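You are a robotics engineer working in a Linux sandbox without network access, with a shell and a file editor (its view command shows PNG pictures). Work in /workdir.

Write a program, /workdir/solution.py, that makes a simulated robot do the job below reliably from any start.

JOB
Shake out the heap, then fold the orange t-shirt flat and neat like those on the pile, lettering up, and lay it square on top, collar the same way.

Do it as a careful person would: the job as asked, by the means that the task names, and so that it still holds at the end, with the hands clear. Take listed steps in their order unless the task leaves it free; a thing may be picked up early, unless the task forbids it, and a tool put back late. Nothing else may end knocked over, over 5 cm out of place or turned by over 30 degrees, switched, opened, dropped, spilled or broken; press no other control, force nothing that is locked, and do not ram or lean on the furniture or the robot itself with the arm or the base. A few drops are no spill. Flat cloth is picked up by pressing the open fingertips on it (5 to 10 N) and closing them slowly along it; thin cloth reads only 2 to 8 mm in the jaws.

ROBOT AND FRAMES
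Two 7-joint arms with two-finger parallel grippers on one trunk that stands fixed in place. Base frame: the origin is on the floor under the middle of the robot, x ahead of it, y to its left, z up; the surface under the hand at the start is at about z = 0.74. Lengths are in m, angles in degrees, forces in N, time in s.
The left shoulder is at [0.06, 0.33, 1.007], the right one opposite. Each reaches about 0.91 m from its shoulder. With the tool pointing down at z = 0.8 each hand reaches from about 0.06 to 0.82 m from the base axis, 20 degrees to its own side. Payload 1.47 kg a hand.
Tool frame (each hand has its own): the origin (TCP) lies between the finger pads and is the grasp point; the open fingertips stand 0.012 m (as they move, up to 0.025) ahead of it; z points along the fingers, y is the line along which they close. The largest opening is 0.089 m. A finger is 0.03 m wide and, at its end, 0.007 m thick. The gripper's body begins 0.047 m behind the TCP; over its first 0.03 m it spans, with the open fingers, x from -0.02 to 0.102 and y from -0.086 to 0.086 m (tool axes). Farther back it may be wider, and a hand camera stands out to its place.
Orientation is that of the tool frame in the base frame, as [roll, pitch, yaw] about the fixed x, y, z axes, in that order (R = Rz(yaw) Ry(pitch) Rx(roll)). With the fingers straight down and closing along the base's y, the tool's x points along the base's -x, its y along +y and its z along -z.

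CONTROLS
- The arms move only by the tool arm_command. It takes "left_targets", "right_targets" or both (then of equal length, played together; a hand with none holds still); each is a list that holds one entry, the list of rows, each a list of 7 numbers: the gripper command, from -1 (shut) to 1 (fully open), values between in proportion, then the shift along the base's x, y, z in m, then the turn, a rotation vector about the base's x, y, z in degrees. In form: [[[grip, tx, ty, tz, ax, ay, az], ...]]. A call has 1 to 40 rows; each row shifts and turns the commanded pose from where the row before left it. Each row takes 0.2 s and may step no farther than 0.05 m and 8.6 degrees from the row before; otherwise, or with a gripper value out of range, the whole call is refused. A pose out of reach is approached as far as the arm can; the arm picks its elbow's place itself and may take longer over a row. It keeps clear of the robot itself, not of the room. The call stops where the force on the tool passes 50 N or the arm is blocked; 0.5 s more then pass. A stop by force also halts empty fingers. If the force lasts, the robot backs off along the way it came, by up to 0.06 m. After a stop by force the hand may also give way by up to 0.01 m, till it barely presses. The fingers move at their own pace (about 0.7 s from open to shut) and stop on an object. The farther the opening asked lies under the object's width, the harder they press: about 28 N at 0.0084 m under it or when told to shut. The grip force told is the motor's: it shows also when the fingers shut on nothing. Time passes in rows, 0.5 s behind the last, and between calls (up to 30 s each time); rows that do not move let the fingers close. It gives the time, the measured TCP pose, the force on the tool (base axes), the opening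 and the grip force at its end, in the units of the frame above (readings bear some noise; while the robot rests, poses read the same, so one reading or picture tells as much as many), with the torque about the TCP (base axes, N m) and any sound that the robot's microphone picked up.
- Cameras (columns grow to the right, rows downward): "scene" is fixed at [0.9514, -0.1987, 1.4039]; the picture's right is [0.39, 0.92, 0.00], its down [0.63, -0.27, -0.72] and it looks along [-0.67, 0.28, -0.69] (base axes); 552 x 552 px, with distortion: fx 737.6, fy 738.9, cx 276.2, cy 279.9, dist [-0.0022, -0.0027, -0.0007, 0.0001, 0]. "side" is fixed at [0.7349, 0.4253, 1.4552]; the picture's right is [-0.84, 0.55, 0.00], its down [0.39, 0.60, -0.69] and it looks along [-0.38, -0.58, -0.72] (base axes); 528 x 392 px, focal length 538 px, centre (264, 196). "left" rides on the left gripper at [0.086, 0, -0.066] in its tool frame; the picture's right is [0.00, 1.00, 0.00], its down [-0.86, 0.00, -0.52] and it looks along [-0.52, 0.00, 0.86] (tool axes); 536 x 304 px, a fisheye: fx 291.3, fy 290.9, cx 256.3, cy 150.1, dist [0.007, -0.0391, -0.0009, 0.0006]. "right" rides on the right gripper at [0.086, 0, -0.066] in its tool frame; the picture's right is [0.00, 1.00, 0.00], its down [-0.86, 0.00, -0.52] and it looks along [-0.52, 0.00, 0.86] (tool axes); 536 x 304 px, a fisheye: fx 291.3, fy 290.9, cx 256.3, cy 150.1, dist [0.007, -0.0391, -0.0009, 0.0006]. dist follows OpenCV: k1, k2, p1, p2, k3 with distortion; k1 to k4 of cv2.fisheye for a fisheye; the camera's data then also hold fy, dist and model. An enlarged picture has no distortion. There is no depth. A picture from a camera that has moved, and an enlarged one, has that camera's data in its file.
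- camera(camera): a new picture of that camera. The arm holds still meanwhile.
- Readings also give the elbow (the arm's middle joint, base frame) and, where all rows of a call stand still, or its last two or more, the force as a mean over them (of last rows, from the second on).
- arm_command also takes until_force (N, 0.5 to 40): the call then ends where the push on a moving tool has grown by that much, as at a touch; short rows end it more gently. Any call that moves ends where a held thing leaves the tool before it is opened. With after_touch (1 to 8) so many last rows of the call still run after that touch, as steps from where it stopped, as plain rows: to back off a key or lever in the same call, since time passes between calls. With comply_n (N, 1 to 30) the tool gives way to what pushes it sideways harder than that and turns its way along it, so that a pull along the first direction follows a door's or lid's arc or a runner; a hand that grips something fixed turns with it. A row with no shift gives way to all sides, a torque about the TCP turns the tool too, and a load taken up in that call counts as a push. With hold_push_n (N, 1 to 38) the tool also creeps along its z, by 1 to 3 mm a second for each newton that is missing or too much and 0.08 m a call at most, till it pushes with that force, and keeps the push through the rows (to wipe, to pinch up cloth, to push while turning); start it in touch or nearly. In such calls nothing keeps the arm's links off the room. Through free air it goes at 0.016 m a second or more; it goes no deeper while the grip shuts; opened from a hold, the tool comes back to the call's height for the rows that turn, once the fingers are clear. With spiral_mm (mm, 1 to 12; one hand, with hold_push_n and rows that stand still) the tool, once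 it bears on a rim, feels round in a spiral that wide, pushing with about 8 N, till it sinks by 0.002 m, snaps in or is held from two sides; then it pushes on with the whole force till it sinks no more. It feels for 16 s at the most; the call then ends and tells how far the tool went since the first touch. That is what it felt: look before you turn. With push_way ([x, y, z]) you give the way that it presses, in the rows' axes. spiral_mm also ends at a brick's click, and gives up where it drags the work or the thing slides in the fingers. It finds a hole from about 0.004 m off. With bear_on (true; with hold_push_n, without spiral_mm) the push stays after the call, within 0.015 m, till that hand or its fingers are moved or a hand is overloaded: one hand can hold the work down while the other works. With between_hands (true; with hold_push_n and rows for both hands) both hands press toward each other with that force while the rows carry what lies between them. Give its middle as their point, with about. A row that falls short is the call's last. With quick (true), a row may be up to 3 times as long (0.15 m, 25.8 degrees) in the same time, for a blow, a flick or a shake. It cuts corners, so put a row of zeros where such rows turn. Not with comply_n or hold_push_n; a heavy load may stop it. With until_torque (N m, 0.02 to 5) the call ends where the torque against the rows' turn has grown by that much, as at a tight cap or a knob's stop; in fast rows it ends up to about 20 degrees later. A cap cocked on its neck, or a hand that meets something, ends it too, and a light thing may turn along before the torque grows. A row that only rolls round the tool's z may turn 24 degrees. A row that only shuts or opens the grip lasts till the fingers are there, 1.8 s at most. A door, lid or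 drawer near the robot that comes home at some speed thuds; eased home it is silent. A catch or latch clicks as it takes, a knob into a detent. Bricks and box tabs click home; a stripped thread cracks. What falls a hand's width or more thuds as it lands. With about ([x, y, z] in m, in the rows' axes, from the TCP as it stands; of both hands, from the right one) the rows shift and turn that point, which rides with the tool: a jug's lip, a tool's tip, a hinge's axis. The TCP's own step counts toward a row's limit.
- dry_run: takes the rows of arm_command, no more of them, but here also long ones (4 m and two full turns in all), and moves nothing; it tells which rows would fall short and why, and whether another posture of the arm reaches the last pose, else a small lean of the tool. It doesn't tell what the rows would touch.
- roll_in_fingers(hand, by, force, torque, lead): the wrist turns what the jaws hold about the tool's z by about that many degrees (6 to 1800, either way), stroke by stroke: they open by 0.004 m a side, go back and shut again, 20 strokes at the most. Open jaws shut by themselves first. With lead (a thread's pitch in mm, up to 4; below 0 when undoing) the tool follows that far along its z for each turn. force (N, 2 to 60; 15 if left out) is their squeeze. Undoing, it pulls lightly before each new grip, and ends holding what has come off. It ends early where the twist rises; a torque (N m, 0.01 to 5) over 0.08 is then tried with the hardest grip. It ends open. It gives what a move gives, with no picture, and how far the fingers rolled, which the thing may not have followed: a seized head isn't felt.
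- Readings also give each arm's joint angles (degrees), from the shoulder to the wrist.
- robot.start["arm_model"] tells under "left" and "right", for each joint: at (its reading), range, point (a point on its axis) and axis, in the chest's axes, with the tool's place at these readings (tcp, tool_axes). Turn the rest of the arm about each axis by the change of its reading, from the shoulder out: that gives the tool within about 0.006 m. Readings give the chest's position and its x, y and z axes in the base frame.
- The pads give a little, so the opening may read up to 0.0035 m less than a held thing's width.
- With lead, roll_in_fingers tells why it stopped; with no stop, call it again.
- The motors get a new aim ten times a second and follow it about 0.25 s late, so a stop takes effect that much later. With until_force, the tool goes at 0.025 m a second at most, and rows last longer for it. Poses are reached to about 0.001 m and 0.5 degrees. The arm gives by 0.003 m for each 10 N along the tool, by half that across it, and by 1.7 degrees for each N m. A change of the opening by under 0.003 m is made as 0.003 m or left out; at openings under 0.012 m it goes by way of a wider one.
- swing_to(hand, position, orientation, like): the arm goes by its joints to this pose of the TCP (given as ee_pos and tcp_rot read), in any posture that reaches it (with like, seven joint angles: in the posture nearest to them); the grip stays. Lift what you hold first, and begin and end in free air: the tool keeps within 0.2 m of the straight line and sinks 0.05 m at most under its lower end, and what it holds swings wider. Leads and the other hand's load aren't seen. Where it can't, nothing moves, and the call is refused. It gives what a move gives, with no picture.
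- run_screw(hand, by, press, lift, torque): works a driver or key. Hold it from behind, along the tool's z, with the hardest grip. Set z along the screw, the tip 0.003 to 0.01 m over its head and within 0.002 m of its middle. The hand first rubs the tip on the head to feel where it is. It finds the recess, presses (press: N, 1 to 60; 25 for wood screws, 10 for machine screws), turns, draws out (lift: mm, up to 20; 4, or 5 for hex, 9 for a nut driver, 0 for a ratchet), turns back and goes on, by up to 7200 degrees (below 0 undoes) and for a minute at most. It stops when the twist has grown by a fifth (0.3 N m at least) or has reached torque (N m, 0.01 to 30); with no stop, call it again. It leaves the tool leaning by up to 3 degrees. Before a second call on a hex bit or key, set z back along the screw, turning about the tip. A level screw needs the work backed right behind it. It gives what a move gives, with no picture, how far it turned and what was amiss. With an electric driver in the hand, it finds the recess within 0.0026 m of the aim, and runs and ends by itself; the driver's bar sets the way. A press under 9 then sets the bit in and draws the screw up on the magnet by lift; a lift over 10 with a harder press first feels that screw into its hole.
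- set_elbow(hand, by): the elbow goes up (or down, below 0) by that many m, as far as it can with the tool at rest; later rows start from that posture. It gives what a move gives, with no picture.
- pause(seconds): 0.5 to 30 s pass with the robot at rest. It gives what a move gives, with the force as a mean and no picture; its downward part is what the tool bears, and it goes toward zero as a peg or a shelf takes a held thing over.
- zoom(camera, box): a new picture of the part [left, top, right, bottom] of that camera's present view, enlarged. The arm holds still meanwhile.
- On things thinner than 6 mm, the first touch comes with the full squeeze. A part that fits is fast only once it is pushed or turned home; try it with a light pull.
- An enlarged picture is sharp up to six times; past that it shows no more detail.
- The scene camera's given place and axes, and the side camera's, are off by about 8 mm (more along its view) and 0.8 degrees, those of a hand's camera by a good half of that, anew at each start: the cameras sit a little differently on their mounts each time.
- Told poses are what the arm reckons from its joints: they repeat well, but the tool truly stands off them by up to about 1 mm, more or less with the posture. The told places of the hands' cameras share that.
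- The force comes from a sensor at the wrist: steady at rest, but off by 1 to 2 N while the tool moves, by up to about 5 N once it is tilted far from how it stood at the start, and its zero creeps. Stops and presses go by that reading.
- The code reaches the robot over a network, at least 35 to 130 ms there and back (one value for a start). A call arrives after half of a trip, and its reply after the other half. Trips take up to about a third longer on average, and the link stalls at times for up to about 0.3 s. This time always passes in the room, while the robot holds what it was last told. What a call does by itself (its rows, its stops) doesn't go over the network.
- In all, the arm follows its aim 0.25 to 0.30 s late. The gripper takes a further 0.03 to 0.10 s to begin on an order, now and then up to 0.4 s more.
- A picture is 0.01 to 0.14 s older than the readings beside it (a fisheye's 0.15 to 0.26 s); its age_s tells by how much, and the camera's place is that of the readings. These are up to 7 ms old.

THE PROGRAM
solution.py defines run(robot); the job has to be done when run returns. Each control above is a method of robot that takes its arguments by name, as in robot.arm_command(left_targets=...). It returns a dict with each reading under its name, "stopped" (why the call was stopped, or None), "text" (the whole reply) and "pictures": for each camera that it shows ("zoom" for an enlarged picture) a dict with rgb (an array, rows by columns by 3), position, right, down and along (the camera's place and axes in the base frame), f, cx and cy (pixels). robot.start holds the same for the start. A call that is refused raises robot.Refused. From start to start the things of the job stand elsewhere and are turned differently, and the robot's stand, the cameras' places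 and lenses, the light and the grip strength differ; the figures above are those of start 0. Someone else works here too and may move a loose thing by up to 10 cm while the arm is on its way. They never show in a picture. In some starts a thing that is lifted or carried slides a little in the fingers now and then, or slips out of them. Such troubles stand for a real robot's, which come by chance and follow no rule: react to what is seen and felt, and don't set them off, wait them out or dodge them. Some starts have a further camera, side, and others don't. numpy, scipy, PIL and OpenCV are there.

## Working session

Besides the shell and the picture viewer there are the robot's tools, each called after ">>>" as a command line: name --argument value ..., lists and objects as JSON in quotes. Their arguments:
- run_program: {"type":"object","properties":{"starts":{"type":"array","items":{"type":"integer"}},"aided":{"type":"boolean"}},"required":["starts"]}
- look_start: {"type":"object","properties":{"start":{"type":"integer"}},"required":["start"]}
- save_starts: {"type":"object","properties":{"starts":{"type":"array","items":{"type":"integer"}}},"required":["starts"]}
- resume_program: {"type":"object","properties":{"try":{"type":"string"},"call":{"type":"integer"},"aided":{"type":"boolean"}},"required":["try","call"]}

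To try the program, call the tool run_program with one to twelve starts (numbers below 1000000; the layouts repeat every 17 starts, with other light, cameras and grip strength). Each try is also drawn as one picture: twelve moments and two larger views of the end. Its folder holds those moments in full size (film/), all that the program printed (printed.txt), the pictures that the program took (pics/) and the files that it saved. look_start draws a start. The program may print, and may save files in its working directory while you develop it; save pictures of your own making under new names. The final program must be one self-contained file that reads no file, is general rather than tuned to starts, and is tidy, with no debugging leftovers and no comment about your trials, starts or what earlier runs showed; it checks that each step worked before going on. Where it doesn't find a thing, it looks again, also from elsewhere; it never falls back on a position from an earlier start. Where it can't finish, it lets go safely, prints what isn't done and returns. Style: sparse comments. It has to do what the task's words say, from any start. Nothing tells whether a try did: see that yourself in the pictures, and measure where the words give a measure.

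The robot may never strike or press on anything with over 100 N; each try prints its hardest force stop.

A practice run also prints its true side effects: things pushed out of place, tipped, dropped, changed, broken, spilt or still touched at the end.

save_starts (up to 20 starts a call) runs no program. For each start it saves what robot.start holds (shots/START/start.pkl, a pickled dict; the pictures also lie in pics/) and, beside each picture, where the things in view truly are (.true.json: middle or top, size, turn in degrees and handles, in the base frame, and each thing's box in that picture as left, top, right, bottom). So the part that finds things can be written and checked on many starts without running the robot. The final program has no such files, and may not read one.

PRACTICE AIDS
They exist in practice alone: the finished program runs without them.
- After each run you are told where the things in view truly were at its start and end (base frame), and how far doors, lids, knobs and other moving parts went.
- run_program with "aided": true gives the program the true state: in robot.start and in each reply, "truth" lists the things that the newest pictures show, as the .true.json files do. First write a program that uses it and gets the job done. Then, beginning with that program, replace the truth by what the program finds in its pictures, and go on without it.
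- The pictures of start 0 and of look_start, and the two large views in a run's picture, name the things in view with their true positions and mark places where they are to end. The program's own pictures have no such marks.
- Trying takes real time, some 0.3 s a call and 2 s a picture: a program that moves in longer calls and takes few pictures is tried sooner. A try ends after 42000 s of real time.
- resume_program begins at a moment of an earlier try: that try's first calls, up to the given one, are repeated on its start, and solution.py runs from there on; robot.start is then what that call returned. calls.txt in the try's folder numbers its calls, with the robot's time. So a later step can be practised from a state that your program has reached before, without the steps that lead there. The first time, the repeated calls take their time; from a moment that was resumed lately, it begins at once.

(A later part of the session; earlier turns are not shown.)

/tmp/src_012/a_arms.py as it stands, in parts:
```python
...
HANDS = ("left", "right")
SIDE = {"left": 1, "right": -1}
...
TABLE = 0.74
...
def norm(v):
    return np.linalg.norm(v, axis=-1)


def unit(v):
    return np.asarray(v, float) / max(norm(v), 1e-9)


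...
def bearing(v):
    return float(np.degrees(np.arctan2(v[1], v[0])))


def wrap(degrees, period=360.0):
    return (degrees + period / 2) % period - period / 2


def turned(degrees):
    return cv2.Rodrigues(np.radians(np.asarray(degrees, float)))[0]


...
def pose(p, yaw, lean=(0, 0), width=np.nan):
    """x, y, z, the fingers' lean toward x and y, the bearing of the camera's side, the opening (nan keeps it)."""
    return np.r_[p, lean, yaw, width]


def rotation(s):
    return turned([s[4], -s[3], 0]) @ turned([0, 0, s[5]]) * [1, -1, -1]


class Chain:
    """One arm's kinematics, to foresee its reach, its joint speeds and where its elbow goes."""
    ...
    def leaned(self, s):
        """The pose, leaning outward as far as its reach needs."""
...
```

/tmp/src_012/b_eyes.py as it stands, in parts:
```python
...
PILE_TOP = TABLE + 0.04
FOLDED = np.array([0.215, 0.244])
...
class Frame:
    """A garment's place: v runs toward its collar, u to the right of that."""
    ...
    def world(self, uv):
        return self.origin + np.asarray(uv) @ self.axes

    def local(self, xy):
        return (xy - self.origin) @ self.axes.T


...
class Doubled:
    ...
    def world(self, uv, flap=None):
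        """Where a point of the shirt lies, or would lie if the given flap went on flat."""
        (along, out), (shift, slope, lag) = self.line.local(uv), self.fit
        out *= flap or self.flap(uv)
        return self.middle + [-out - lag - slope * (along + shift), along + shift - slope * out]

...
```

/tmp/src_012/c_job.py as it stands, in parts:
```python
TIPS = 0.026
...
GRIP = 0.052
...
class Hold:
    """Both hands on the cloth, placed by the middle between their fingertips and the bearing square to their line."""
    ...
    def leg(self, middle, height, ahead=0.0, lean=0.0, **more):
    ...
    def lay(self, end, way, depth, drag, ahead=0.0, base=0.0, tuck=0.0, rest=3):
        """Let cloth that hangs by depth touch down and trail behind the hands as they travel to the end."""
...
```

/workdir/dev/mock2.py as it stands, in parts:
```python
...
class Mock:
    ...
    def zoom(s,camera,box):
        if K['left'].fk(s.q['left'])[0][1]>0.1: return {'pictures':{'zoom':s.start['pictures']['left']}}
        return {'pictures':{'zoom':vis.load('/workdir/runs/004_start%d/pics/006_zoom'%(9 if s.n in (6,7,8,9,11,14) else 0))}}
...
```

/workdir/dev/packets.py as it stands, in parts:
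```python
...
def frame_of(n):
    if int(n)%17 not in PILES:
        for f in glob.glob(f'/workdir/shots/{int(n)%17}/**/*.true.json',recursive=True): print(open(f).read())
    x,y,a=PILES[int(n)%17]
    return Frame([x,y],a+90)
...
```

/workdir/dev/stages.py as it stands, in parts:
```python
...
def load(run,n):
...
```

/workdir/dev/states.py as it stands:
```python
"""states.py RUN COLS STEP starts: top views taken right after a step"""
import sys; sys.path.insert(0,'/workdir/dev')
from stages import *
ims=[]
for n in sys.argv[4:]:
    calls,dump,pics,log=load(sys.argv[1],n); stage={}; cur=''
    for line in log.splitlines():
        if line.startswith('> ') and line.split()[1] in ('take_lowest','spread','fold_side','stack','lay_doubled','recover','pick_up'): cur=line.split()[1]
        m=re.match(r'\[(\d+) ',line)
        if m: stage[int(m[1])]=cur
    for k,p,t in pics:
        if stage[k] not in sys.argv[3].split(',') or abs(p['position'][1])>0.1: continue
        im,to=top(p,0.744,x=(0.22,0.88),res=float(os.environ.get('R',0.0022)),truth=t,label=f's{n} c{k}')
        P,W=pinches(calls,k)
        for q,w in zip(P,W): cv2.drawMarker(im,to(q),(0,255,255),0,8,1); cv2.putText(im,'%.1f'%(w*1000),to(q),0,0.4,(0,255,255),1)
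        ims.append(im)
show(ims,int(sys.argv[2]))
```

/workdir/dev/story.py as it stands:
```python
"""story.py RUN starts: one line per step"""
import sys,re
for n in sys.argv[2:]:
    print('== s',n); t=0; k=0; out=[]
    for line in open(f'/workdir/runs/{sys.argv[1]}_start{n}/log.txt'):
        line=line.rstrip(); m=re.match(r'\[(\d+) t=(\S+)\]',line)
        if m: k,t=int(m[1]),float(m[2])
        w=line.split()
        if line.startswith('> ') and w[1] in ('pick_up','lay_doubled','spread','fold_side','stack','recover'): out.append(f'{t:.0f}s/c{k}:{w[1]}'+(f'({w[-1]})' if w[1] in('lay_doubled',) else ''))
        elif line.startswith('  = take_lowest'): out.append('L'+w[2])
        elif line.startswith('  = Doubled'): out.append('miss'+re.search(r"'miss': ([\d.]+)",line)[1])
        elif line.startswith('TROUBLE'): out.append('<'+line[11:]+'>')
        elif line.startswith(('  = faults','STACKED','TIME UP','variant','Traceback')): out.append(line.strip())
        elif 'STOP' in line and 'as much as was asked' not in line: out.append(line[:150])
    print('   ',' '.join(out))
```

```bash
cd /workdir; cat > dev/lays.py <<'E'
"""lays.py RUN starts: fingertip places during the lay on the pile, in the pile's frame"""
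import sys; sys.path.insert(0,'/workdir/dev')
from packets import *
r=lambda v:np.round(np.array(v)*1000).astype(int).tolist()
for n in sys.argv[2:]:
    calls,dump,pics,log=load(sys.argv[1],n); fr=frame_of(n)
    m=re.search(r"\[(\d+) t=[^\n]*zoom[^\n]*\n(?:[^\[][^\n]*\n)*?> stack \('Frame', \[(\S+), (\S+)\], (\S+)\)",log)
    if not m: continue
    k=int(m[1]); f=re.search(r'= faults (.*)',log)
    print('== s',n,'strip',m[4],'pile',fr.angle,f and f[1])
    while 'hold_push_n' not in calls[k][1]: k+=1
    poses={h:[] for h in HANDS}; last=calls[k][2]
    for name,kw,res in calls[k+1:]:
        if name=='zoom': break
        if name=='arm_command' and 'left_targets' in kw and 'right_targets' in kw and 'hold_push_n' not in kw and kw['left_targets'][0][-1][0]<-0.99:
            for h in HANDS:
                p=np.array(last[h+'_ee_pos']); R=Rotation.from_euler('xyz',last[h+'_tcp_rot'],degrees=True).as_matrix()
                for row in kw[h+'_targets'][0]:
                    p=p+row[1:4]; R=turned(row[4:])@R; poses[h].append((p,R))
            print('   call end miss',[r(np.array(res[h+'_ee_pos'])-poses[h][-1][0]) for h in HANDS])
        if 'left_ee_pos' in res: last=res
    N=len(poses['left'])
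    for i in (N-13,N-9,N-6,N-4,N-1):
        out=[]; T={}
        for h in HANDS:
            p,R=poses[h][i]; t=p+0.026*R[:,2]; T[h]=fr.local(t[:2]); lean=np.degrees(np.arcsin(fr.axes@R[:2,2])); yv=fr.axes@R[:2,1]
            out.append(f"{h[0]} tip {r([*T[h],t[2]-0.78])} lean u,v {np.round(lean).tolist()} closing {wrap(bearing(yv)-90,180):.0f}")
        print('  ',*out,' line %.1f span %.3f'%(bearing(T['right']-T['left']),norm(T['right']-T['left'])))
E
python3 dev/lays.py 012 18 19 27 22 26 23 29 30 33;  python3 dev/lays.py 011 0 1 4 7 8 11 14 15 16
```

```text
== s 18 strip 91.075 pile 6 [0.54, 1.48, 0.168, 2.068]
   call end miss [[-2, 2, -5], [-2, -2, -5]]
   l tip [-52, 118, 250] lean u,v [30.0, -0.0] closing -0 r tip [34, 135, 263] lean u,v [-43.0, 44.0] closing -30  line 11.4 span 0.088
   l tip [-52, 118, 250] lean u,v [30.0, -0.0] closing -0 r tip [34, 135, 263] lean u,v [-43.0, 44.0] closing -30  line 11.4 span 0.088
   l tip [-53, 63, 180] lean u,v [30.0, -0.0] closing -0 r tip [36, 77, 185] lean u,v [-37.0, 34.0] closing -12  line 9.1 span 0.089
   l tip [-53, -3, 91] lean u,v [30.0, -0.0] closing -0 r tip [40, 6, 90] lean u,v [-26.0, 21.0] closing -2  line 5.5 span 0.093
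   l tip [-53, -97, 24] lean u,v [30.0, -0.0] closing -0 r tip [44, -93, 19] lean u,v [-15.0, 10.0] closing 3  line 2.3 span 0.097
== s 19 strip 89.2 pile -17 [0.868, 1.259, 0.114, 0.909]
   call end miss [[-1, 1, -6], [-1, -2, -5]]
   l tip [-59, 143, 249] lean u,v [25.0, 10.0] closing 3 r tip [33, 150, 257] lean u,v [-53.0, 21.0] closing 7  line 4.5 span 0.092
   l tip [-59, 143, 249] lean u,v [25.0, 10.0] closing 3 r tip [33, 150, 257] lean u,v [-53.0, 21.0] closing 7  line 4.5 span 0.092
   l tip [-55, 78, 179] lean u,v [30.0, 1.0] closing 1 r tip [37, 87, 181] lean u,v [-42.0, 15.0] closing 17  line 5.3 span 0.093
   l tip [-54, 1, 92] lean u,v [30.0, 1.0] closing 1 r tip [42, 7, 90] lean u,v [-32.0, 9.0] closing 22  line 3.5 span 0.096
   l tip [-52, -99, 24] lean u,v [30.0, 1.0] closing 1 r tip [47, -95, 20] lean u,v [-25.0, 4.0] closing 24  line 2.1 span 0.099
== s 27 strip 88.335 pile -6 [0.962, 1.724, 0.33, 1.74]
   call end miss [[-1, 2, -6], [-2, -1, -6]]
   l tip [-58, 144, 249] lean u,v [28.0, 7.0] closing 2 r tip [34, 156, 258] lean u,v [-45.0, 33.0] closing -7  line 7.4 span 0.093
   l tip [-58, 144, 249] lean u,v [28.0, 7.0] closing 2 r tip [34, 156, 258] lean u,v [-45.0, 33.0] closing -7  line 7.4 span 0.093
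   l tip [-57, 86, 186] lean u,v [30.0, 0.0] closing 0 r tip [38, 97, 187] lean u,v [-35.0, 23.0] closing 7  line 6.5 span 0.096
   l tip [-57, 4, 94] lean u,v [30.0, 0.0] closing 0 r tip [43, 11, 91] lean u,v [-23.0, 13.0] closing 13  line 3.7 span 0.100
   l tip [-56, -98, 24] lean u,v [30.0, 0.0] closing 0 r tip [48, -95, 19] lean u,v [-12.0, 5.0] closing 15  line 1.6 span 0.105
== s 22 strip 91.296 pile 19 [0.457, 0.312, 0.699, 0.305]
   call end miss [[-1, 4, -7], [-2, -1, -5]]
   l tip [-56, 115, 250] lean u,v [30.0, 0.0] closing 0 r tip [35, 137, 263] lean u,v [-31.0, 56.0] closing -37  line 13.7 span 0.093
   l tip [-56, 115, 250] lean u,v [30.0, 0.0] closing 0 r tip [35, 137, 263] lean u,v [-31.0, 56.0] closing -37  line 13.7 span 0.093
   l tip [-55, 60, 179] lean u,v [30.0, 0.0] closing 0 r tip [38, 76, 181] lean u,v [-24.0, 38.0] closing -11  line 10.2 span 0.095
   l tip [-55, -6, 91] lean u,v [30.0, 0.0] closing 0 r tip [42, 4, 88] lean u,v [-15.0, 21.0] closing -3  line 5.9 span 0.098
   l tip [-54, -99, 24] lean u,v [30.0, 0.0] closing 0 r tip [48, -96, 18] lean u,v [-5.0, 5.0] closing 0  line 1.7 span 0.102
== s 26 strip 88.17 pile -15 [0.525, 0.098, 0.058, 0.7]
   call end miss [[-1, 2, -7], [-3, -1, -6]]
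   l tip [-52, 153, 250] lean u,v [30.0, 0.0] closing 1 r tip [42, 160, 246] lean u,v [-21.0, 10.0] closing 22  line 3.9 span 0.095
   l tip [-52, 153, 250] lean u,v [30.0, 0.0] closing 1 r tip [42, 160, 246] lean u,v [-21.0, 10.0] closing 22  line 3.9 span 0.095
   l tip [-51, 87, 176] lean u,v [30.0, 0.0] closing 1 r tip [48, 91, 171] lean u,v [-11.0, 4.0] closing 24  line 2.2 span 0.099
   l tip [-50, 5, 90] lean u,v [30.0, 0.0] closing 1 r tip [54, 7, 84] lean u,v [-1.0, 0.0] closing 25  line 1.0 span 0.104
   l tip [-48, -96, 24] lean u,v [30.0, 0.0] closing 1 r tip [56, -94, 18] lean u,v [-0.0, 0.0] closing 25  line 1.0 span 0.104
== s 23 strip -87.826 pile -26 [0.745, 0.248, 0.64, 0.229]
   call end miss [[-1, 2, -6], [-1, 0, -4]]
   l tip [-57, 151, 244] lean u,v [-0.0, -0.0] closing 0 r tip [53, 151, 250] lean u,v [-30.0, -0.0] closing 0  line 0.1 span 0.110
   l tip [-57, 151, 244] lean u,v [-0.0, -0.0] closing 0 r tip [53, 151, 250] lean u,v [-30.0, -0.0] closing 0  line 0.1 span 0.110
   l tip [-57, 85, 170] lean u,v [-0.0, -0.0] closing 0 r tip [53, 85, 176] lean u,v [-30.0, -0.0] closing 0  line 0.1 span 0.110
   l tip [-57, 3, 84] lean u,v [-0.0, -0.0] closing 0 r tip [53, 3, 90] lean u,v [-30.0, -0.0] closing 0  line 0.1 span 0.110
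   l tip [-57, -98, 18] lean u,v [-0.0, -0.0] closing 0 r tip [53, -98, 24] lean u,v [-30.0, -0.0] closing 0  line 0.1 span 0.110
== s 29 strip 91.17 pile -5 [1.268, 0.213, 0.53, 0.556]
   call end miss [[-1, 2, -6], [-2, -2, -6]]
   l tip [-57, 150, 250] lean u,v [30.0, 0.0] closing 0 r tip [36, 162, 254] lean u,v [-41.0, 27.0] closing 1  line 7.5 span 0.094
   l tip [-57, 150, 250] lean u,v [30.0, 0.0] closing 0 r tip [36, 162, 254] lean u,v [-41.0, 27.0] closing 1  line 7.5 span 0.094
   l tip [-56, 85, 177] lean u,v [30.0, 0.0] closing 0 r tip [40, 93, 176] lean u,v [-31.0, 18.0] closing 9  line 4.9 span 0.097
   l tip [-56, 2, 90] lean u,v [30.0, 0.0] closing 0 r tip [46, 6, 86] lean u,v [-19.0, 9.0] closing 13  line 2.5 span 0.102
   l tip [-56, -99, 24] lean u,v [30.0, 0.0] closing 0 r tip [50, -98, 18] lean u,v [-9.0, 3.0] closing 15  line 1.0 span 0.106
== s 30 strip -88.518 pile 2 [0.725, 0.637, 0.423, 0.134]
   call end miss [[0, 3, -5], [-1, 2, -3]]
   l tip [-51, 152, 244] lean u,v [-0.0, -0.0] closing -0 r tip [45, 161, 260] lean u,v [-54.0, 21.0] closing -13  line 5.1 span 0.096
   l tip [-51, 152, 244] lean u,v [-0.0, -0.0] closing -0 r tip [45, 161, 260] lean u,v [-54.0, 21.0] closing -13  line 5.1 span 0.096
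   l tip [-51, 87, 171] lean u,v [-0.0, -0.0] closing -0 r tip [49, 90, 180] lean u,v [-41.0, 9.0] closing -4  line 1.9 span 0.100
   l tip [-52, 4, 84] lean u,v [-0.0, -0.0] closing -0 r tip [52, 3, 90] lean u,v [-30.0, 0.0] closing -0  line -0.4 span 0.104
   l tip [-52, -97, 18] lean u,v [-0.0, -0.0] closing -0 r tip [52, -98, 24] lean u,v [-30.0, 0.0] closing -0  line -0.4 span 0.104
== s 33 strip -90.039 pile -8 [1.23, 0.744, 0.329, 0.382]
   call end miss [[-1, 0, -6], [-1, -2, -4]]
   l tip [-57, 152, 244] lean u,v [-0.0, -0.0] closing -0 r tip [50, 154, 252] lean u,v [-38.0, 5.0] closing -2  line 1.2 span 0.107
   l tip [-57, 152, 244] lean u,v [-0.0, -0.0] closing -0 r tip [50, 154, 252] lean u,v [-38.0, 5.0] closing -2  line 1.2 span 0.107
   l tip [-57, 86, 171] lean u,v [-0.0, -0.0] closing -0 r tip [53, 86, 177] lean u,v [-30.0, 0.0] closing -0  line -0.1 span 0.110
   l tip [-58, 4, 84] lean u,v [-0.0, -0.0] closing -0 r tip [52, 4, 90] lean u,v [-30.0, 0.0] closing -0  line -0.1 span 0.110
   l tip [-58, -97, 18] lean u,v [-0.0, -0.0] closing -0 r tip [52, -98, 24] lean u,v [-30.0, 0.0] closing -0  line -0.1 span 0.110
== s 0 strip 89.637 pile -2 [0.008, 0.01, 8.559]
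   call end miss [[-2, 5, -8], [-2, -1, -5]]
   call end miss [[1, -1, 1], [2, 0, 2]]
   l tip [95, 26, 240] lean u,v [25.0, 15.0] closing 32 r tip [190, 96, 242] lean u,v [-15.0, 15.0] closing 42  line 36.3 span 0.118
   l tip [-49, 108, 240] lean u,v [30.0, 1.0] closing 2 r tip [56, 124, 248] lean u,v [-35.0, 29.0] closing 0  line 9.1 span 0.106
   l tip [-61, 85, 165] lean u,v [30.0, 1.0] closing 2 r tip [46, 99, 172] lean u,v [-31.0, 24.0] closing 4  line 7.9 span 0.108
   l tip [-58, 8, 82] lean u,v [30.0, 1.0] closing 2 r tip [53, 18, 85] lean u,v [-19.0, 13.0] closing 9  line 5.2 span 0.112
   l tip [-55, -91, 18] lean u,v [30.0, 1.0] closing 2 r tip [61, -85, 18] lean u,v [-8.0, 4.0] closing 12  line 3.0 span 0.116
== s 1 strip -86.934 pile 6 [0.01, 0.018, 5.352]
   call end miss [[-2, 0, -8], [-2, -2, -5]]
   call end miss [[0, 1, 0], [0, 0, 0]]
   l tip [7, 59, 247] lean u,v [-0.0, -0.0] closing -8 r tip [120, 47, 250] lean u,v [-37.0, 12.0] closing -10  line -6.0 span 0.114
   l tip [-63, 110, 232] lean u,v [-0.0, -0.0] closing 2 r tip [49, 127, 261] lean u,v [-54.0, 33.0] closing -43  line 9.0 span 0.113
   l tip [-62, 55, 162] lean u,v [0.0, 0.0] closing 2 r tip [52, 66, 169] lean u,v [-49.0, 16.0] closing -7  line 5.4 span 0.114
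   l tip [-60, -4, 81] lean u,v [0.0, 0.0] closing 2 r tip [57, 2, 83] lean u,v [-37.0, 5.0] closing -0  line 2.9 span 0.117
   l tip [-58, -93, 18] lean u,v [0.0, 0.0] closing 2 r tip [62, -90, 18] lean u,v [-30.0, -1.0] closing 2  line 1.6 span 0.120
== s 4 strip 89.468 pile 22 [0.016, 0.019, 1.935]
   call end miss [[-2, 2, -9], [-3, -3, -8]]
   call end miss [[0, 1, 1], [1, 0, 1]]
   l tip [160, -53, 235] lean u,v [24.0, 16.0] closing 34 r tip [255, 20, 236] lean u,v [-6.0, 17.0] closing 34  line 37.5 span 0.120
   l tip [-52, 91, 239] lean u,v [30.0, 0.0] closing 0 r tip [57, 111, 253] lean u,v [-26.0, 50.0] closing -21  line 10.5 span 0.111
   l tip [-63, 57, 162] lean u,v [30.0, 0.0] closing 0 r tip [47, 73, 169] lean u,v [-21.0, 37.0] closing -9  line 8.2 span 0.112
   l tip [-63, -2, 81] lean u,v [30.0, 0.0] closing 0 r tip [50, 8, 84] lean u,v [-14.0, 22.0] closing -3  line 5.0 span 0.114
   l tip [-63, -91, 18] lean u,v [30.0, 0.0] closing 0 r tip [55, -89, 18] lean u,v [-4.0, 5.0] closing -0  line 1.1 span 0.118
== s 7 strip -90.271 pile 1 [0.018, 0.005, 1.605]
   call end miss [[-4, 0, -8], [-2, -1, -7]]
   call end miss [[1, 0, -1], [0, 1, 1]]
   l tip [111, 112, 239] lean u,v [0.0, -0.0] closing -34 r tip [208, 45, 239] lean u,v [-24.0, 16.0] closing -34  line -34.5 span 0.118
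   l tip [-44, 96, 243] lean u,v [0.0, -0.0] closing -1 r tip [75, 94, 243] lean u,v [-31.0, 1.0] closing -1  line -0.9 span 0.120
   l tip [-62, 88, 163] lean u,v [-0.0, -0.0] closing -1 r tip [58, 86, 163] lean u,v [-30.0, 0.0] closing -1  line -1.0 span 0.120
   l tip [-64, 11, 82] lean u,v [-0.0, -0.0] closing -1 r tip [56, 9, 82] lean u,v [-30.0, 0.0] closing -1  line -1.0 span 0.120
   l tip [-66, -88, 18] lean u,v [-0.0, -0.0] closing -1 r tip [54, -90, 18] lean u,v [-30.0, 0.0] closing -1  line -1.0 span 0.120
== s 8 strip -90.617 pile -3 [0.011, 0.011, 0.919]
   call end miss [[-2, 2, -9], [-2, 0, -6]]
   call end miss [[0, 0, 0], [0, 0, 2]]
   l tip [173, 160, 235] lean u,v [0.0, 0.0] closing -43 r tip [246, 91, 235] lean u,v [-21.0, 19.0] closing -43  line -43.3 span 0.101
   l tip [-35, 102, 247] lean u,v [0.0, 0.0] closing 1 r tip [69, 104, 247] lean u,v [-30.0, -1.0] closing 1  line 1.1 span 0.104
   l tip [-51, 89, 174] lean u,v [0.0, 0.0] closing 1 r tip [53, 91, 174] lean u,v [-30.0, -1.0] closing 1  line 1.1 span 0.104
   l tip [-50, 4, 85] lean u,v [0.0, 0.0] closing 1 r tip [54, 6, 85] lean u,v [-30.0, -1.0] closing 1  line 1.1 span 0.104
   l tip [-48, -98, 18] lean u,v [0.0, 0.0] closing 1 r tip [56, -96, 18] lean u,v [-30.0, -1.0] closing 1  line 1.1 span 0.104
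== s 11 strip -90.505 pile 12 [0.011, 0.018, 0.825]
   call end miss [[-2, 0, -7], [-2, 1, -6]]
   call end miss [[0, 1, -1], [0, 0, 1]]
   l tip [80, 73, 242] lean u,v [-0.0, -0.0] closing -26 r tip [173, 28, 242] lean u,v [-27.0, 13.0] closing -26  line -25.8 span 0.104
   l tip [-36, 105, 247] lean u,v [0.0, -0.0] closing -0 r tip [65, 109, 250] lean u,v [-39.0, 11.0] closing -4  line 2.5 span 0.101
   l tip [-51, 81, 169] lean u,v [-0.0, 0.0] closing -0 r tip [52, 82, 170] lean u,v [-34.0, 5.0] closing -2  line 0.9 span 0.102
   l tip [-51, 2, 86] lean u,v [-0.0, 0.0] closing -0 r tip [53, 1, 86] lean u,v [-30.0, 0.0] closing -0  line -0.2 span 0.104
   l tip [-51, -101, 18] lean u,v [-0.0, 0.0] closing -0 r tip [53, -101, 18] lean u,v [-30.0, 0.0] closing -0  line -0.2 span 0.104
== s 14 strip -89.828 pile -4 [0.011, 0.012, 0.99]
   call end miss [[-4, 1, -9], [-2, -2, -7]]
   call end miss [[1, 1, 0], [1, 0, 0]]
   l tip [167, 139, 235] lean u,v [-0.0, -0.0] closing -43 r tip [241, 70, 235] lean u,v [-21.0, 19.0] closing -43  line -43.3 span 0.101
   l tip [-35, 100, 247] lean u,v [-0.0, -0.0] closing -1 r tip [69, 99, 247] lean u,v [-30.0, 0.0] closing -1  line -0.8 span 0.104
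   l tip [-52, 85, 172] lean u,v [0.0, -0.0] closing -1 r tip [52, 83, 172] lean u,v [-30.0, 0.0] closing -1  line -0.8 span 0.104
   l tip [-53, 2, 85] lean u,v [0.0, -0.0] closing -1 r tip [51, 0, 85] lean u,v [-30.0, 0.0] closing -1  line -0.8 span 0.104
   l tip [-54, -100, 18] lean u,v [0.0, -0.0] closing -1 r tip [50, -101, 18] lean u,v [-30.0, 0.0] closing -1  line -0.8 span 0.104
== s 15 strip 87.03 pile 8 [0.011, 0.017, 1.544]
   call end miss [[-2, 1, -5], [-2, -1, -1]]
   call end miss [[0, 0, 1], [1, -1, -4]]
   l tip [97, 22, 240] lean u,v [27.0, 13.0] closing 26 r tip [199, 81, 241] lean u,v [-12.0, 15.0] closing 28  line 30.1 span 0.118
   l tip [-46, 101, 241] lean u,v [30.0, -0.0] closing -0 r tip [61, 113, 249] lean u,v [-30.0, 30.0] closing -8  line 6.5 span 0.108
   l tip [-62, 85, 162] lean u,v [30.0, -0.0] closing -0 r tip [46, 95, 168] lean u,v [-27.0, 26.0] closing -5  line 5.5 span 0.109
   l tip [-62, 8, 81] lean u,v [30.0, -0.0] closing -0 r tip [50, 14, 83] lean u,v [-17.0, 14.0] closing -0  line 2.7 span 0.113
   l tip [-63, -90, 18] lean u,v [30.0, -0.0] closing -0 r tip [55, -89, 18] lean u,v [-5.0, 3.0] closing 2  line 0.3 span 0.118
```

```bash
cd /workdir; python3 dev/story.py 011 0 1 2 4 5 7 8 11 12 14 15 16 | cut -c1-700; R=0.002 python3 dev/states.py 012 5 spread,fold_side 32 19 23 33
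```

```text
== s 0
    variant 0.06 0.088 7 4 (0, 0, 0) 17s/c11:pick_up L0.44 L0.6 56s/c28:lay_doubled(0.57)) miss0.006 69s/c37:spread 100s/c51:fold_side 120s/c62:fold_side 147s/c75:stack = faults [0.008, 0.01, 8.559] <stack : the shirt doesn't lie neat and square on the pile> STACKED the shirt doesn't lie neat and square on the pile 206s/c103:recover 211s/c107:pick_up L0.536 L0.568 TIME UP
== s 1
    variant 0.06 0.088 10 10 (0.002, 0, 0) 17s/c11:pick_up L0.45 L0.514 L0.6 L0.448 L0.6 111s/c52:lay_doubled(0.508)) miss0.009 128s/c63:spread 160s/c77:fold_side 182s/c88:fold_side 201s/c99:stack = faults [0.01, 0.018, 5.352] STACKED None TIME UP
== s 2
    variant 0.052 0.065 10 8 (0, 0, 0) 16s/c10:pick_up L0.408 L0.6 L0.538 L0.6 101s/c44:lay_doubled(0.538)) miss0.016 114s/c53:spread 139s/c66:pick_up L0.6 169s/c76:lay_doubled(0.539)) miss0.031 <lay_doubled : the shirt's corners can't be made out> 183s/c85:recover 187s/c88:pick_up L0.432 L0.6 234s/c105:lay_doubled(0.545)) miss0.017 247s/c115:spread TIME UP
== s 4
    variant 0.06 0.088 10 10 (0, 0, 0) 14s/c10:pick_up L0.432 L0.564 54s/c27:lay_doubled(0.588)) miss0.006 67s/c36:spread 98s/c50:fold_side 119s/c61:fold_side 134s/c72:stack = faults [0.016, 0.019, 1.935] STACKED None 198s/c103:recover 202s/c106:pick_up L0.6 231s/c116:lay_doubled(0.546)) miss0.011 245s/c126:spread TIME UP
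== s 5
    variant 0.052 0.065 10 8 (0.002, 0, 0) 16s/c10:pick_up L0.426 L0.57 L0.576 L0.56 L0.6 122s/c57:lay_doubled(0.516)) miss0.017 138s/c67:spread 164s/c80:pick_up L0.528 L0.6 L0.6 236s/c107:lay_doubled(0.586)) miss0.005 250s/c117:spread TIME UP
== s 7
    variant 0.06 0.088 10 10 (0.002, 0, 0) 15s/c10:pick_up L0.456 L0.6 64s/c27:lay_doubled(0.584)) miss0.007 77s/c36:spread 109s/c50:fold_side 131s/c61:fold_side 154s/c73:stack = faults [0.018, 0.005, 1.605] STACKED None TIME UP
== s 8
    variant 0.052 0.065 10 8 (0, 0, 0) 15s/c10:pick_up L0.43 L0.592 L0.594 L0.578 L0.6 121s/c57:lay_doubled(0.541)) miss0.01 133s/c66:spread 159s/c80:fold_side 176s/c91:fold_side 198s/c103:stack = faults [0.011, 0.011, 0.919] STACKED None 256s/c132:recover TIME UP
== s 11
    variant 0.052 0.065 10 8 (0.002, 0, 0) 14s/c10:pick_up L0.44 L0.6 L0.56 84s/c37:lay_doubled(0.576)) miss0.008 96s/c46:spread 124s/c60:fold_side 147s/c71:fold_side 168s/c82:stack = faults [0.011, 0.018, 0.825] STACKED None TIME UP
== s 12
    variant 0.06 0.088 7 4 (0, 0, 0) 14s/c10:pick_up L0.508 L0.552 L0.584 L0.6 L0.6 124s/c57:lay_doubled(0.519)) miss0.014 136s/c67:spread <__init__ : the shirt doesn't lie flat with its print up> 158s/c81:spread 187s/c94:fold_side 210s/c105:fold_side 232s/c116:stack TIME UP
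== s 14
    variant 0.052 0.065 10 8 (0, 0, 0) 17s/c10:pick_up L0.452 L0.6 65s/c27:lay_doubled(0.565)) miss0.007 78s/c36:spread 111s/c50:fold_side 136s/c61:fold_side 154s/c73:stack = faults [0.011, 0.012, 0.99] STACKED None TIME UP
== s 15
    variant 0.06 0.088 7 4 (0.002, 0, 0) 15s/c11:pick_up L0.416 L0.574 L0.6 L0.6 102s/c48:lay_doubled(0.526)) miss0.008 116s/c57:spread <ends : the shirt isn't smooth> 146s/c71:spread 178s/c84:fold_side 200s/c95:fold_side 221s/c106:stack = faults [0.011, 0.017, 1.544] TIME UP
== s 16
    variant 0.06 0.088 10 10 (0, 0, 0) 16s/c10:pick_up L0.592 L0.6 64s/c30:lay_doubled(0.554)) miss0.009 75s/c39:spread 107s/c53:fold_side 128s/c64:fold_side <middle : the print isn't in the middle> 148s/c76:fold_side <edge : an edge isn't straight> <edge : an edge isn't straight> 175s/c87:spread 200s/c100:fold_side <edge : an edge isn't straight> 222s/c111:fold_side 241s/c123:fold_side TIME UP
```

View /workdir/v/t.png

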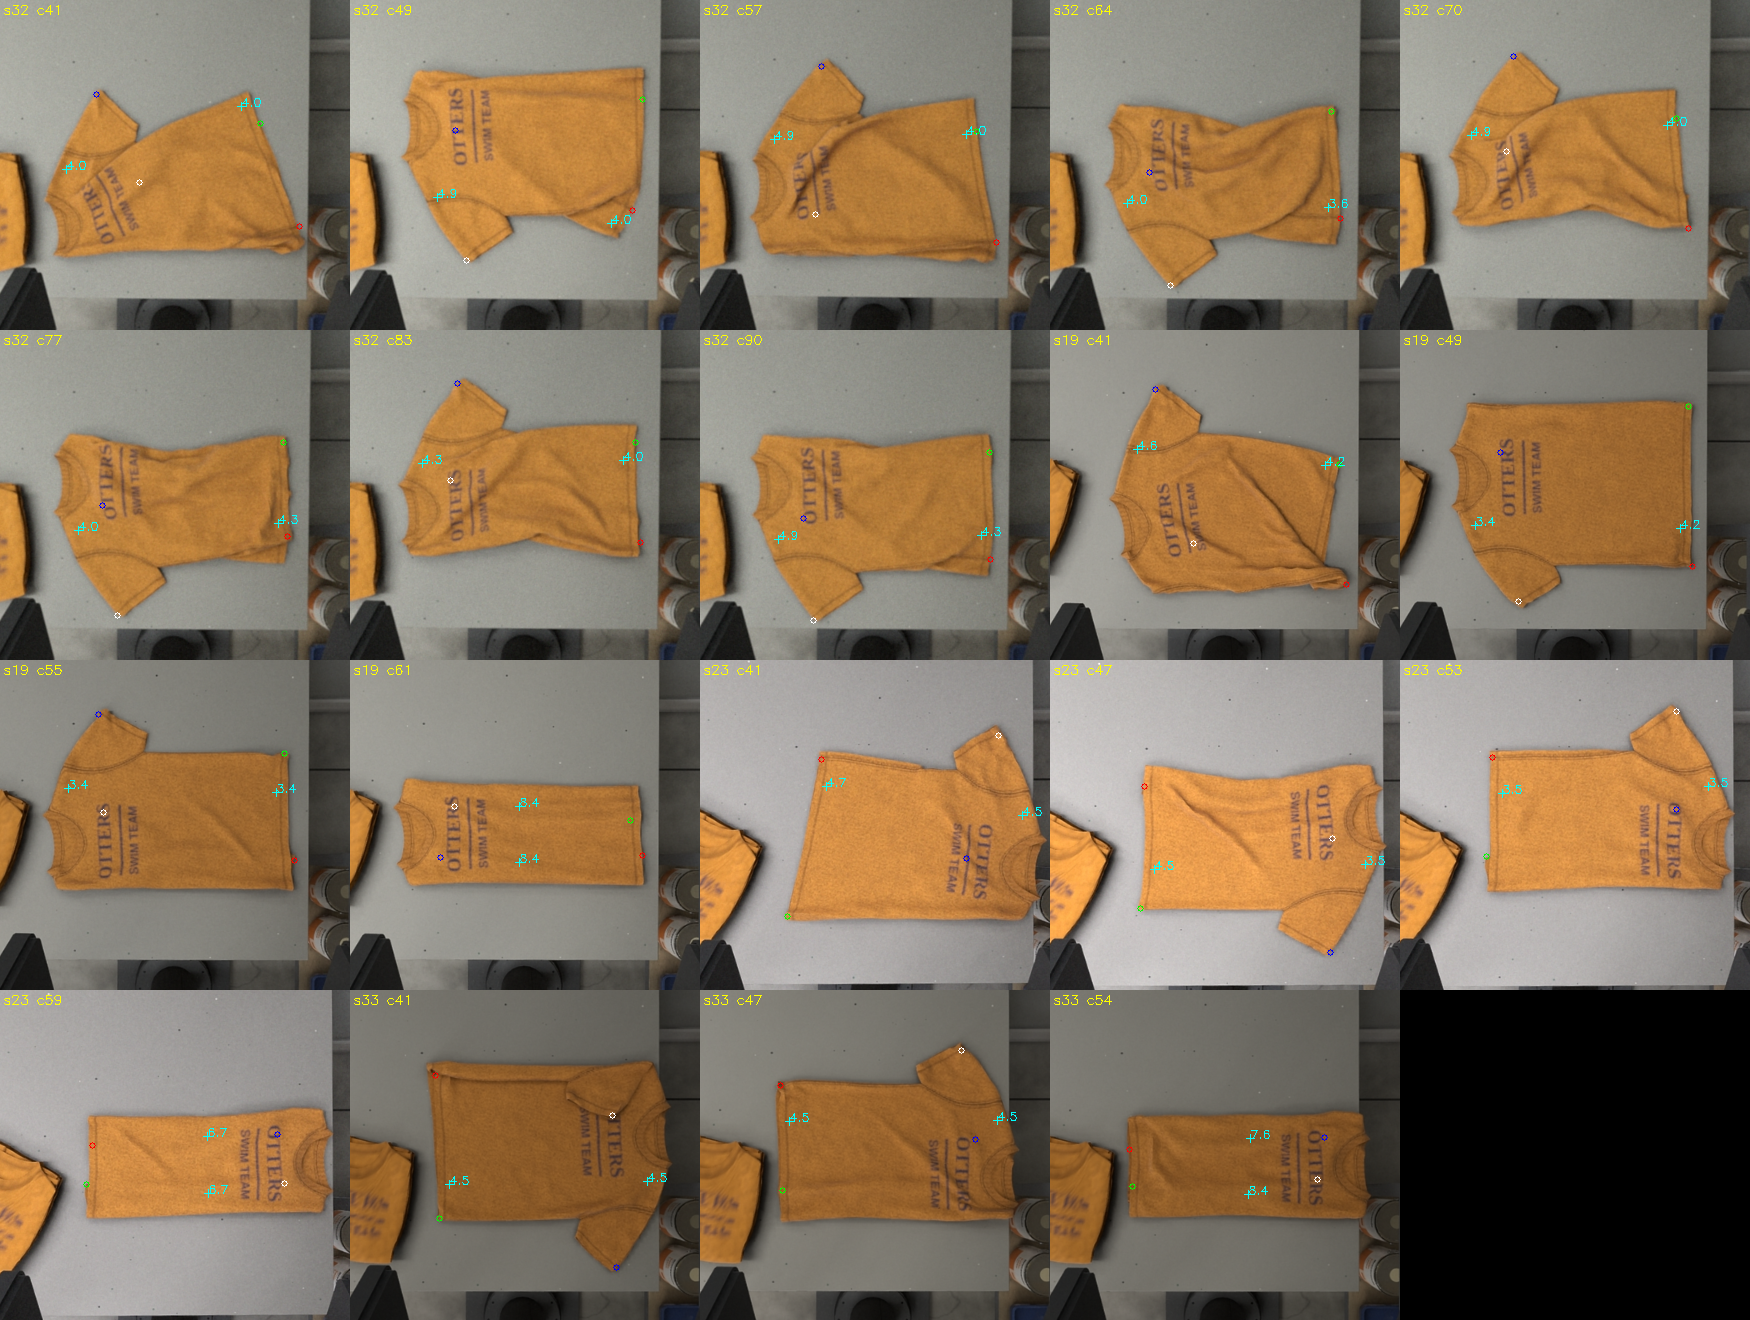

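```bash
cd /workdir; cat > /tmp/bow.py <<'E'
import sys; sys.path.insert(0,'/workdir/dev')
from packets import *
exec(open('/workdir/src/c_job.py').read())
def pose_of(p, r, yaw):
    lean = np.degrees(np.arccos(np.clip(-r[2, 2], -1, 1))) * unit(r[:2, 2])
    return pose(p, yaw + wrap(bearing((turned([-lean[1], lean[0], 0]) @ r)[:2, 0]) - yaw), lean)
def bowed(leg,chain):
    tips = {h: leg[h][:3] + TIPS * rotation(leg[h])[:, 2] for h in HANDS}
    for angle in range(0, 64, 3):
        turn = turned(angle * unit(tips["right"] - tips["left"]))
        poses = {h: pose_of(tips[h] - TIPS * (turn @ rotation(leg[h]))[:, 2], turn @ rotation(leg[h]), leg[h][5]) for h in HANDS}
        extra=norm(chain.leaned(poses['right'])-poses['right'])
        if extra<2: break
    return angle,round(extra)
import glob
for n in range(17):
    st=pickle.load(open(glob.glob(f'/workdir/shots/{n}/start.pkl')[0],'rb')); ch=Chain(st['arm_model']['right'],st)
    pile=frame_of(n); strip=Frame([0.545,0],-90)
    spots={h: strip.world([-SIDE[h] * GRIP, 0]) for h in HANDS}
    d=norm(pile.world([GRIP, 0.12]) - ch.shoulder[:2]); drag=np.clip(0.87-d,0,0.035); out=[]
    for sp in (30,35,40):
        hold=Hold(spots,dict.fromkeys(HANDS,0)); hold.splay['right']=sp; ridge=0.0255
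        legs=hold.lay(pile.world([0, ridge - FOLDED[1] / 2+0.006]), -1, 0.24 - ridge, drag, pile.angle, PILE_TOP - TABLE + 0.004, rest=6)
        out.append([bowed(l,ch) if bowed(l,ch)[1]>1 else bowed(l,ch)[0] for l in legs[1:]])
    print(n,pile.angle,round(d,3),round(drag,3),*out)
E
python3 /tmp/bow.py; cat /tmp/widths.py
```

```text
import sys; sys.path.insert(0,'/workdir/dev')
from flats import *
ims=[]
for n in sys.argv[2:]:
    calls,pics,table,pile=scene(sys.argv[1],n)
    print('pile',r([pile.width,pile.length]))
    for k,p,t in pics:
        if abs(p['position'][1])>0.1: continue
        v=View(p,table,pile)
        if v.area<0.085: continue
        f=tr(Flat,v)
        if isinstance(f,str) or any(f.open.values()): continue
        vs=[0.03,0.1,0.17,0.24,0.3,0.36,0.42]
        E=np.array([[f.frame.local(v.end(f.frame.world([0,x]),s*f.frame.axes[0]))[0] for x in vs] for s in (1,-1)])
        print(f's{n} c{k} widths',r(E[0]-E[1]),'mid',r(E.mean(0)))
        im,to=top(p,0.744,x=(0.36,0.72),y=(-0.33,0.3),res=0.0013,truth=t,label=f's{n} c{k}'); ims.append(im)
show(ims,3)Traceback (most recent call last):
  File "/tmp/bow.py", line 24, in <module>
    out.append([bowed(l,ch) if bowed(l,ch)[1]>1 else bowed(l,ch)[0] for l in legs[1:]])
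                               ~~~~~^^^^^^
  File "/tmp/bow.py", line 14, in bowed
    return angle,round(extra)
                 ~~~~~^^^^^^^
ValueError: cannot convert float NaN to integer
```

```bash
cd /workdir; sed -i "s/extra=norm(chain.leaned(poses\['right'\])-poses\['right'\])/extra=norm((chain.leaned(poses['right'])-poses['right'])[3:5])/" /tmp/bow.py; python3 /tmp/bow.py
```

```text
0 -2 0.86 0.01 [45, 33, 0, 0] [(39, 2), 30, 0, 0] [36, 24, 0, 0]
1 6 0.908 0.0 [(63, 43), (54, 2), 3, 0] [(63, 9), 51, 0, 0] [(63, 7), (48, 2), 0, 0]
2 -17 0.863 0.007 [57, (42, 2), 0, 0] [45, (30, 2), 0, 0] [36, (21, 2), 0, 0]
3 5 0.87 0.0 [45, 36, 0, 0] [42, (30, 2), 0, 0] [(39, 2), 30, 0, 0]
4 22 0.903 0.0 [(63, 10), 51, 3, 0] [(63, 12), 51, 0, 0] [(63, 16), 51, 0, 0]
5 19 0.901 0.0 [(63, 4), 48, (0, 2), 0] [(63, 4), 48, 0, 0] [(63, 7), 48, 0, 0]
6 -26 0.753 0.035 [0, 0, 0, 0] [0, 0, 0, 0] [0, 0, 0, 0]
7 1 0.791 0.035 [24, 15, 0, 0] [18, 9, 0, 0] [(12, 2), 3, 0, 0]
8 -3 0.766 0.035 [(9, 2), 0, 0, 0] [3, 0, 0, 0] [0, 0, 0, 0]
9 -15 0.732 0.035 [0, 0, 0, 0] [0, 0, 0, 0] [0, 0, 0, 0]
10 -6 0.862 0.008 [45, (33, 2), 0, 0] [(39, 2), (27, 2), 0, 0] [36, 24, 0, 0]
11 12 0.817 0.035 [36, (24, 2), 0, 0] [33, 24, 0, 0] [(30, 2), 21, 0, 0]
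12 -5 0.836 0.034 [39, 30, 0, 0] [(33, 2), (21, 2), 0, 0] [(27, 2), (15, 2), 0, 0]
13 2 0.853 0.017 [42, 33, 0, 0] [39, 27, 0, 0] [36, 24, 0, 0]
14 -4 0.775 0.035 [15, (3, 2), 0, 0] [(6, 2), 0, 0, 0] [3, 0, 0, 0]
15 8 0.86 0.01 [(42, 2), 33, 0, 0] [(39, 2), 30, 0, 0] [39, 27, 0, 0]
16 -8 0.783 0.035 [(15, 2), (6, 2), 0, 0] [(9, 2), 0, 0, 0] [(3, 2), 0, 0, 0]
```

```bash
cd /workdir; python3 - <<'E'
import pickle
for n,a,b in ((26,64,84),(33,66,84)):
    calls,dump,start=pickle.load(open(f'/workdir/runs/012_start{n}/dump.pkl','rb'))
    print(n)
    for i in range(a,min(b,len(calls))):
        name,kw,r=calls[i]
        t=[(u['centre'],u['yaw']) for u in r.get('truth') or [] if u['name']=='folded orange t-shirt']
        print(i+1,name,r.get('clock'),{k:v for k,v in kw.items() if not k.endswith('targets') and k not in('like','position','orientation')},r.get('left_ee_pos'),r.get('right_ee_pos'),t)
E
cat runs/012_start26/printed.txt; ls runs/012_start26 runs/012_start26/film
```

```text
26
65 arm_command 184.2 {'quick': True} [0.4172, 0.1289, 0.8854] [0.4191, -0.2779, 0.8861] [([0.419, 0.318, 0.771], -105.0), ([0.426, 0.314, 0.75], -106.0)]
66 arm_command 187.0 {'quick': True} [0.4392, 0.0005, 1.3504] [0.6403, -0.2995, 1.1203] []
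67 zoom None {'camera': 'left', 'box': [106, 0, 406, 300]} None None []
68 arm_command 189.8 {'quick': True} [0.442, 0.3146, 1.3495] [0.6396, -0.3017, 1.1195] []
69 swing_to 192.0 {'hand': 'left'} [0.4414, 0.3153, 1.3499] [0.6396, -0.3016, 1.1195] []
70 zoom None {'camera': 'left', 'box': [106, 0, 406, 300]} None None []
71 swing_to 197.3 {'hand': 'right'} [0.4417, 0.3149, 1.3498] [0.6049, -0.0686, 0.8515] [([0.419, 0.318, 0.771], -105.0), ([0.426, 0.314, 0.75], -106.0)]
72 arm_command 200.7 {'quick': True} [0.4912, -0.0646, 0.77] [0.6051, -0.0676, 0.7665] [([0.419, 0.318, 0.771], -105.0), ([0.426, 0.314, 0.75], -106.0)]
73 arm_command 204.9 {'hold_push_n': 10, 'quick': False} [0.4969, -0.0668, 0.7722] [0.6083, -0.0665, 0.769] [([0.419, 0.318, 0.771], -105.0), ([0.426, 0.314, 0.75], -106.0)]
74 arm_command 211.0 {'quick': True} [0.3409, 0.4055, 0.8193] [0.3108, 0.289, 0.8178] [([0.405, 0.322, 0.771], -106.0), ([0.422, 0.315, 0.75], -106.0)]
75 arm_command 214.6 {'quick': True} [0.2861, 0.4188, 0.9278] [0.2556, 0.3025, 0.9255] [([0.405, 0.322, 0.771], -106.0), ([0.422, 0.315, 0.75], -106.0)]
76 arm_command 216.5 {'quick': True} [0.2861, 0.4185, 0.9278] [0.6405, -0.0525, 1.1201] [([0.405, 0.322, 0.771], -106.0), ([0.422, 0.315, 0.75], -106.0)]
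77 swing_to 218.6 {'hand': 'right'} [0.286, 0.4187, 0.9278] [0.6408, -0.052, 1.1196] [([0.405, 0.322, 0.771], -106.0), ([0.422, 0.315, 0.75], -106.0)]
78 arm_command 221.2 {'quick': True} [0.4378, 0.318, 1.35] [0.6404, -0.2993, 1.1205] []
79 swing_to 223.5 {'hand': 'left'} [0.4376, 0.3181, 1.3499] [0.6404, -0.2991, 1.1207] []
80 swing_to 224.8 {'hand': 'right'} [0.4377, 0.318, 1.3499] [0.6407, -0.2978, 1.1207] []
81 zoom None {'camera': 'left', 'box': [106, 0, 406, 300]} None None []
82 arm_command 227.0 {'quick': True} [0.4403, 0.0019, 1.3517] [0.6398, -0.3002, 1.1199] []
83 zoom None {'camera': 'left', 'box': [106, 0, 406, 300]} None None []
84 camera None {'camera': 'scene'} None None []
33
67 arm_command 171.0 {'quick': True} [0.4396, -0.0022, 1.3483] [0.6401, -0.3001, 1.1199] []
68 zoom None {'camera': 'left', 'box': [106, 0, 406, 300]} None None []
69 arm_command 173.4 {'quick': True} [0.4424, 0.2982, 1.3516] [0.6404, -0.3003, 1.119] []
70 zoom None {'camera': 'left', 'box': [106, 0, 406, 300]} None None []
71 arm_command 175.1 {'quick': True} [0.4394, -0.1217, 1.3484] [0.6392, -0.3003, 1.1205] []
72 zoom None {'camera': 'left', 'box': [106, 0, 406, 300]} None None []
73 arm_command 178.7 {'quick': True} [0.5136, 0.2667, 0.8208] [0.6406, -0.2987, 1.1199] [([0.464, 0.328, 0.771], -98.0), ([0.47, 0.322, 0.75], -100.0)]
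74 arm_command 182.1 {'hold_push_n': 7, 'quick': False} [0.5151, 0.2663, 0.8164] [0.6404, -0.299, 1.1202] [([0.464, 0.328, 0.771], -98.0), ([0.47, 0.322, 0.75], -100.0)]
75 arm_command 187.3 {'quick': True} [0.6583, 0.0005, 1.3767] [0.5602, -0.1593, 1.1705] []
76 camera None {'camera': 'right'} None None []
77 arm_command 191.1 {'quick': True} [0.4003, 0.2209, 0.8301] [0.5603, -0.1597, 1.1703] [([0.464, 0.328, 0.771], -98.0), ([0.47, 0.322, 0.75], -100.0)]
78 camera None {'camera': 'right'} None None [([0.464, 0.328, 0.771], -98.0), ([0.47, 0.322, 0.75], -100.0)]
79 arm_command 193.3 {'quick': True} [0.3764, 0.2398, 0.8007] [0.5364, 0.061, 0.7696] [([0.465, 0.34, 0.771], -107.0), ([0.471, 0.334, 0.75], -107.0)]
80 arm_command 196.5 {'hold_push_n': 7, 'quick': False} [0.3764, 0.2398, 0.8008] [0.5374, 0.0615, 0.7684] [([0.465, 0.34, 0.771], -107.0), ([0.471, 0.334, 0.75], -107.0)]
81 arm_command 197.7 {'quick': True} [0.3762, 0.2705, 0.8609] [0.5373, 0.0615, 0.7684] [([0.471, 0.345, 0.771], -105.0), ([0.471, 0.334, 0.75], -106.0)]
82 arm_command 202.1 {'quick': True} [0.5496, 0.2386, 1.1691] [0.6393, 0.0585, 1.3761] [([0.471, 0.345, 0.771], -105.0), ([0.471, 0.334, 0.75], -106.0)]
83 camera None {'camera': 'left'} None None [([0.471, 0.345, 0.771], -105.0), ([0.471, 0.334, 0.75], -106.0)]
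84 arm_command 205.4 {'quick': True} [0.5496, 0.2389, 1.1691] [0.4997, -0.2393, 0.9078] [([0.471, 0.345, 0.771], -105.0), ([0.471, 0.334, 0.75], -106.0)]
The shirt lies folded on the pile.
runs/012_start26:
calls.txt
dump.pkl
film
film.png
log.txt
pics
printed.txt
solution.py

runs/012_start26/film:
00_0s.png
01_13s.png
02_40s.png
03_58s.png
04_76s.png
05_101s.png
06_115s.png
07_138s.png
08_161s.png
09_182s.png
10_216s.png
11_227s.png
```

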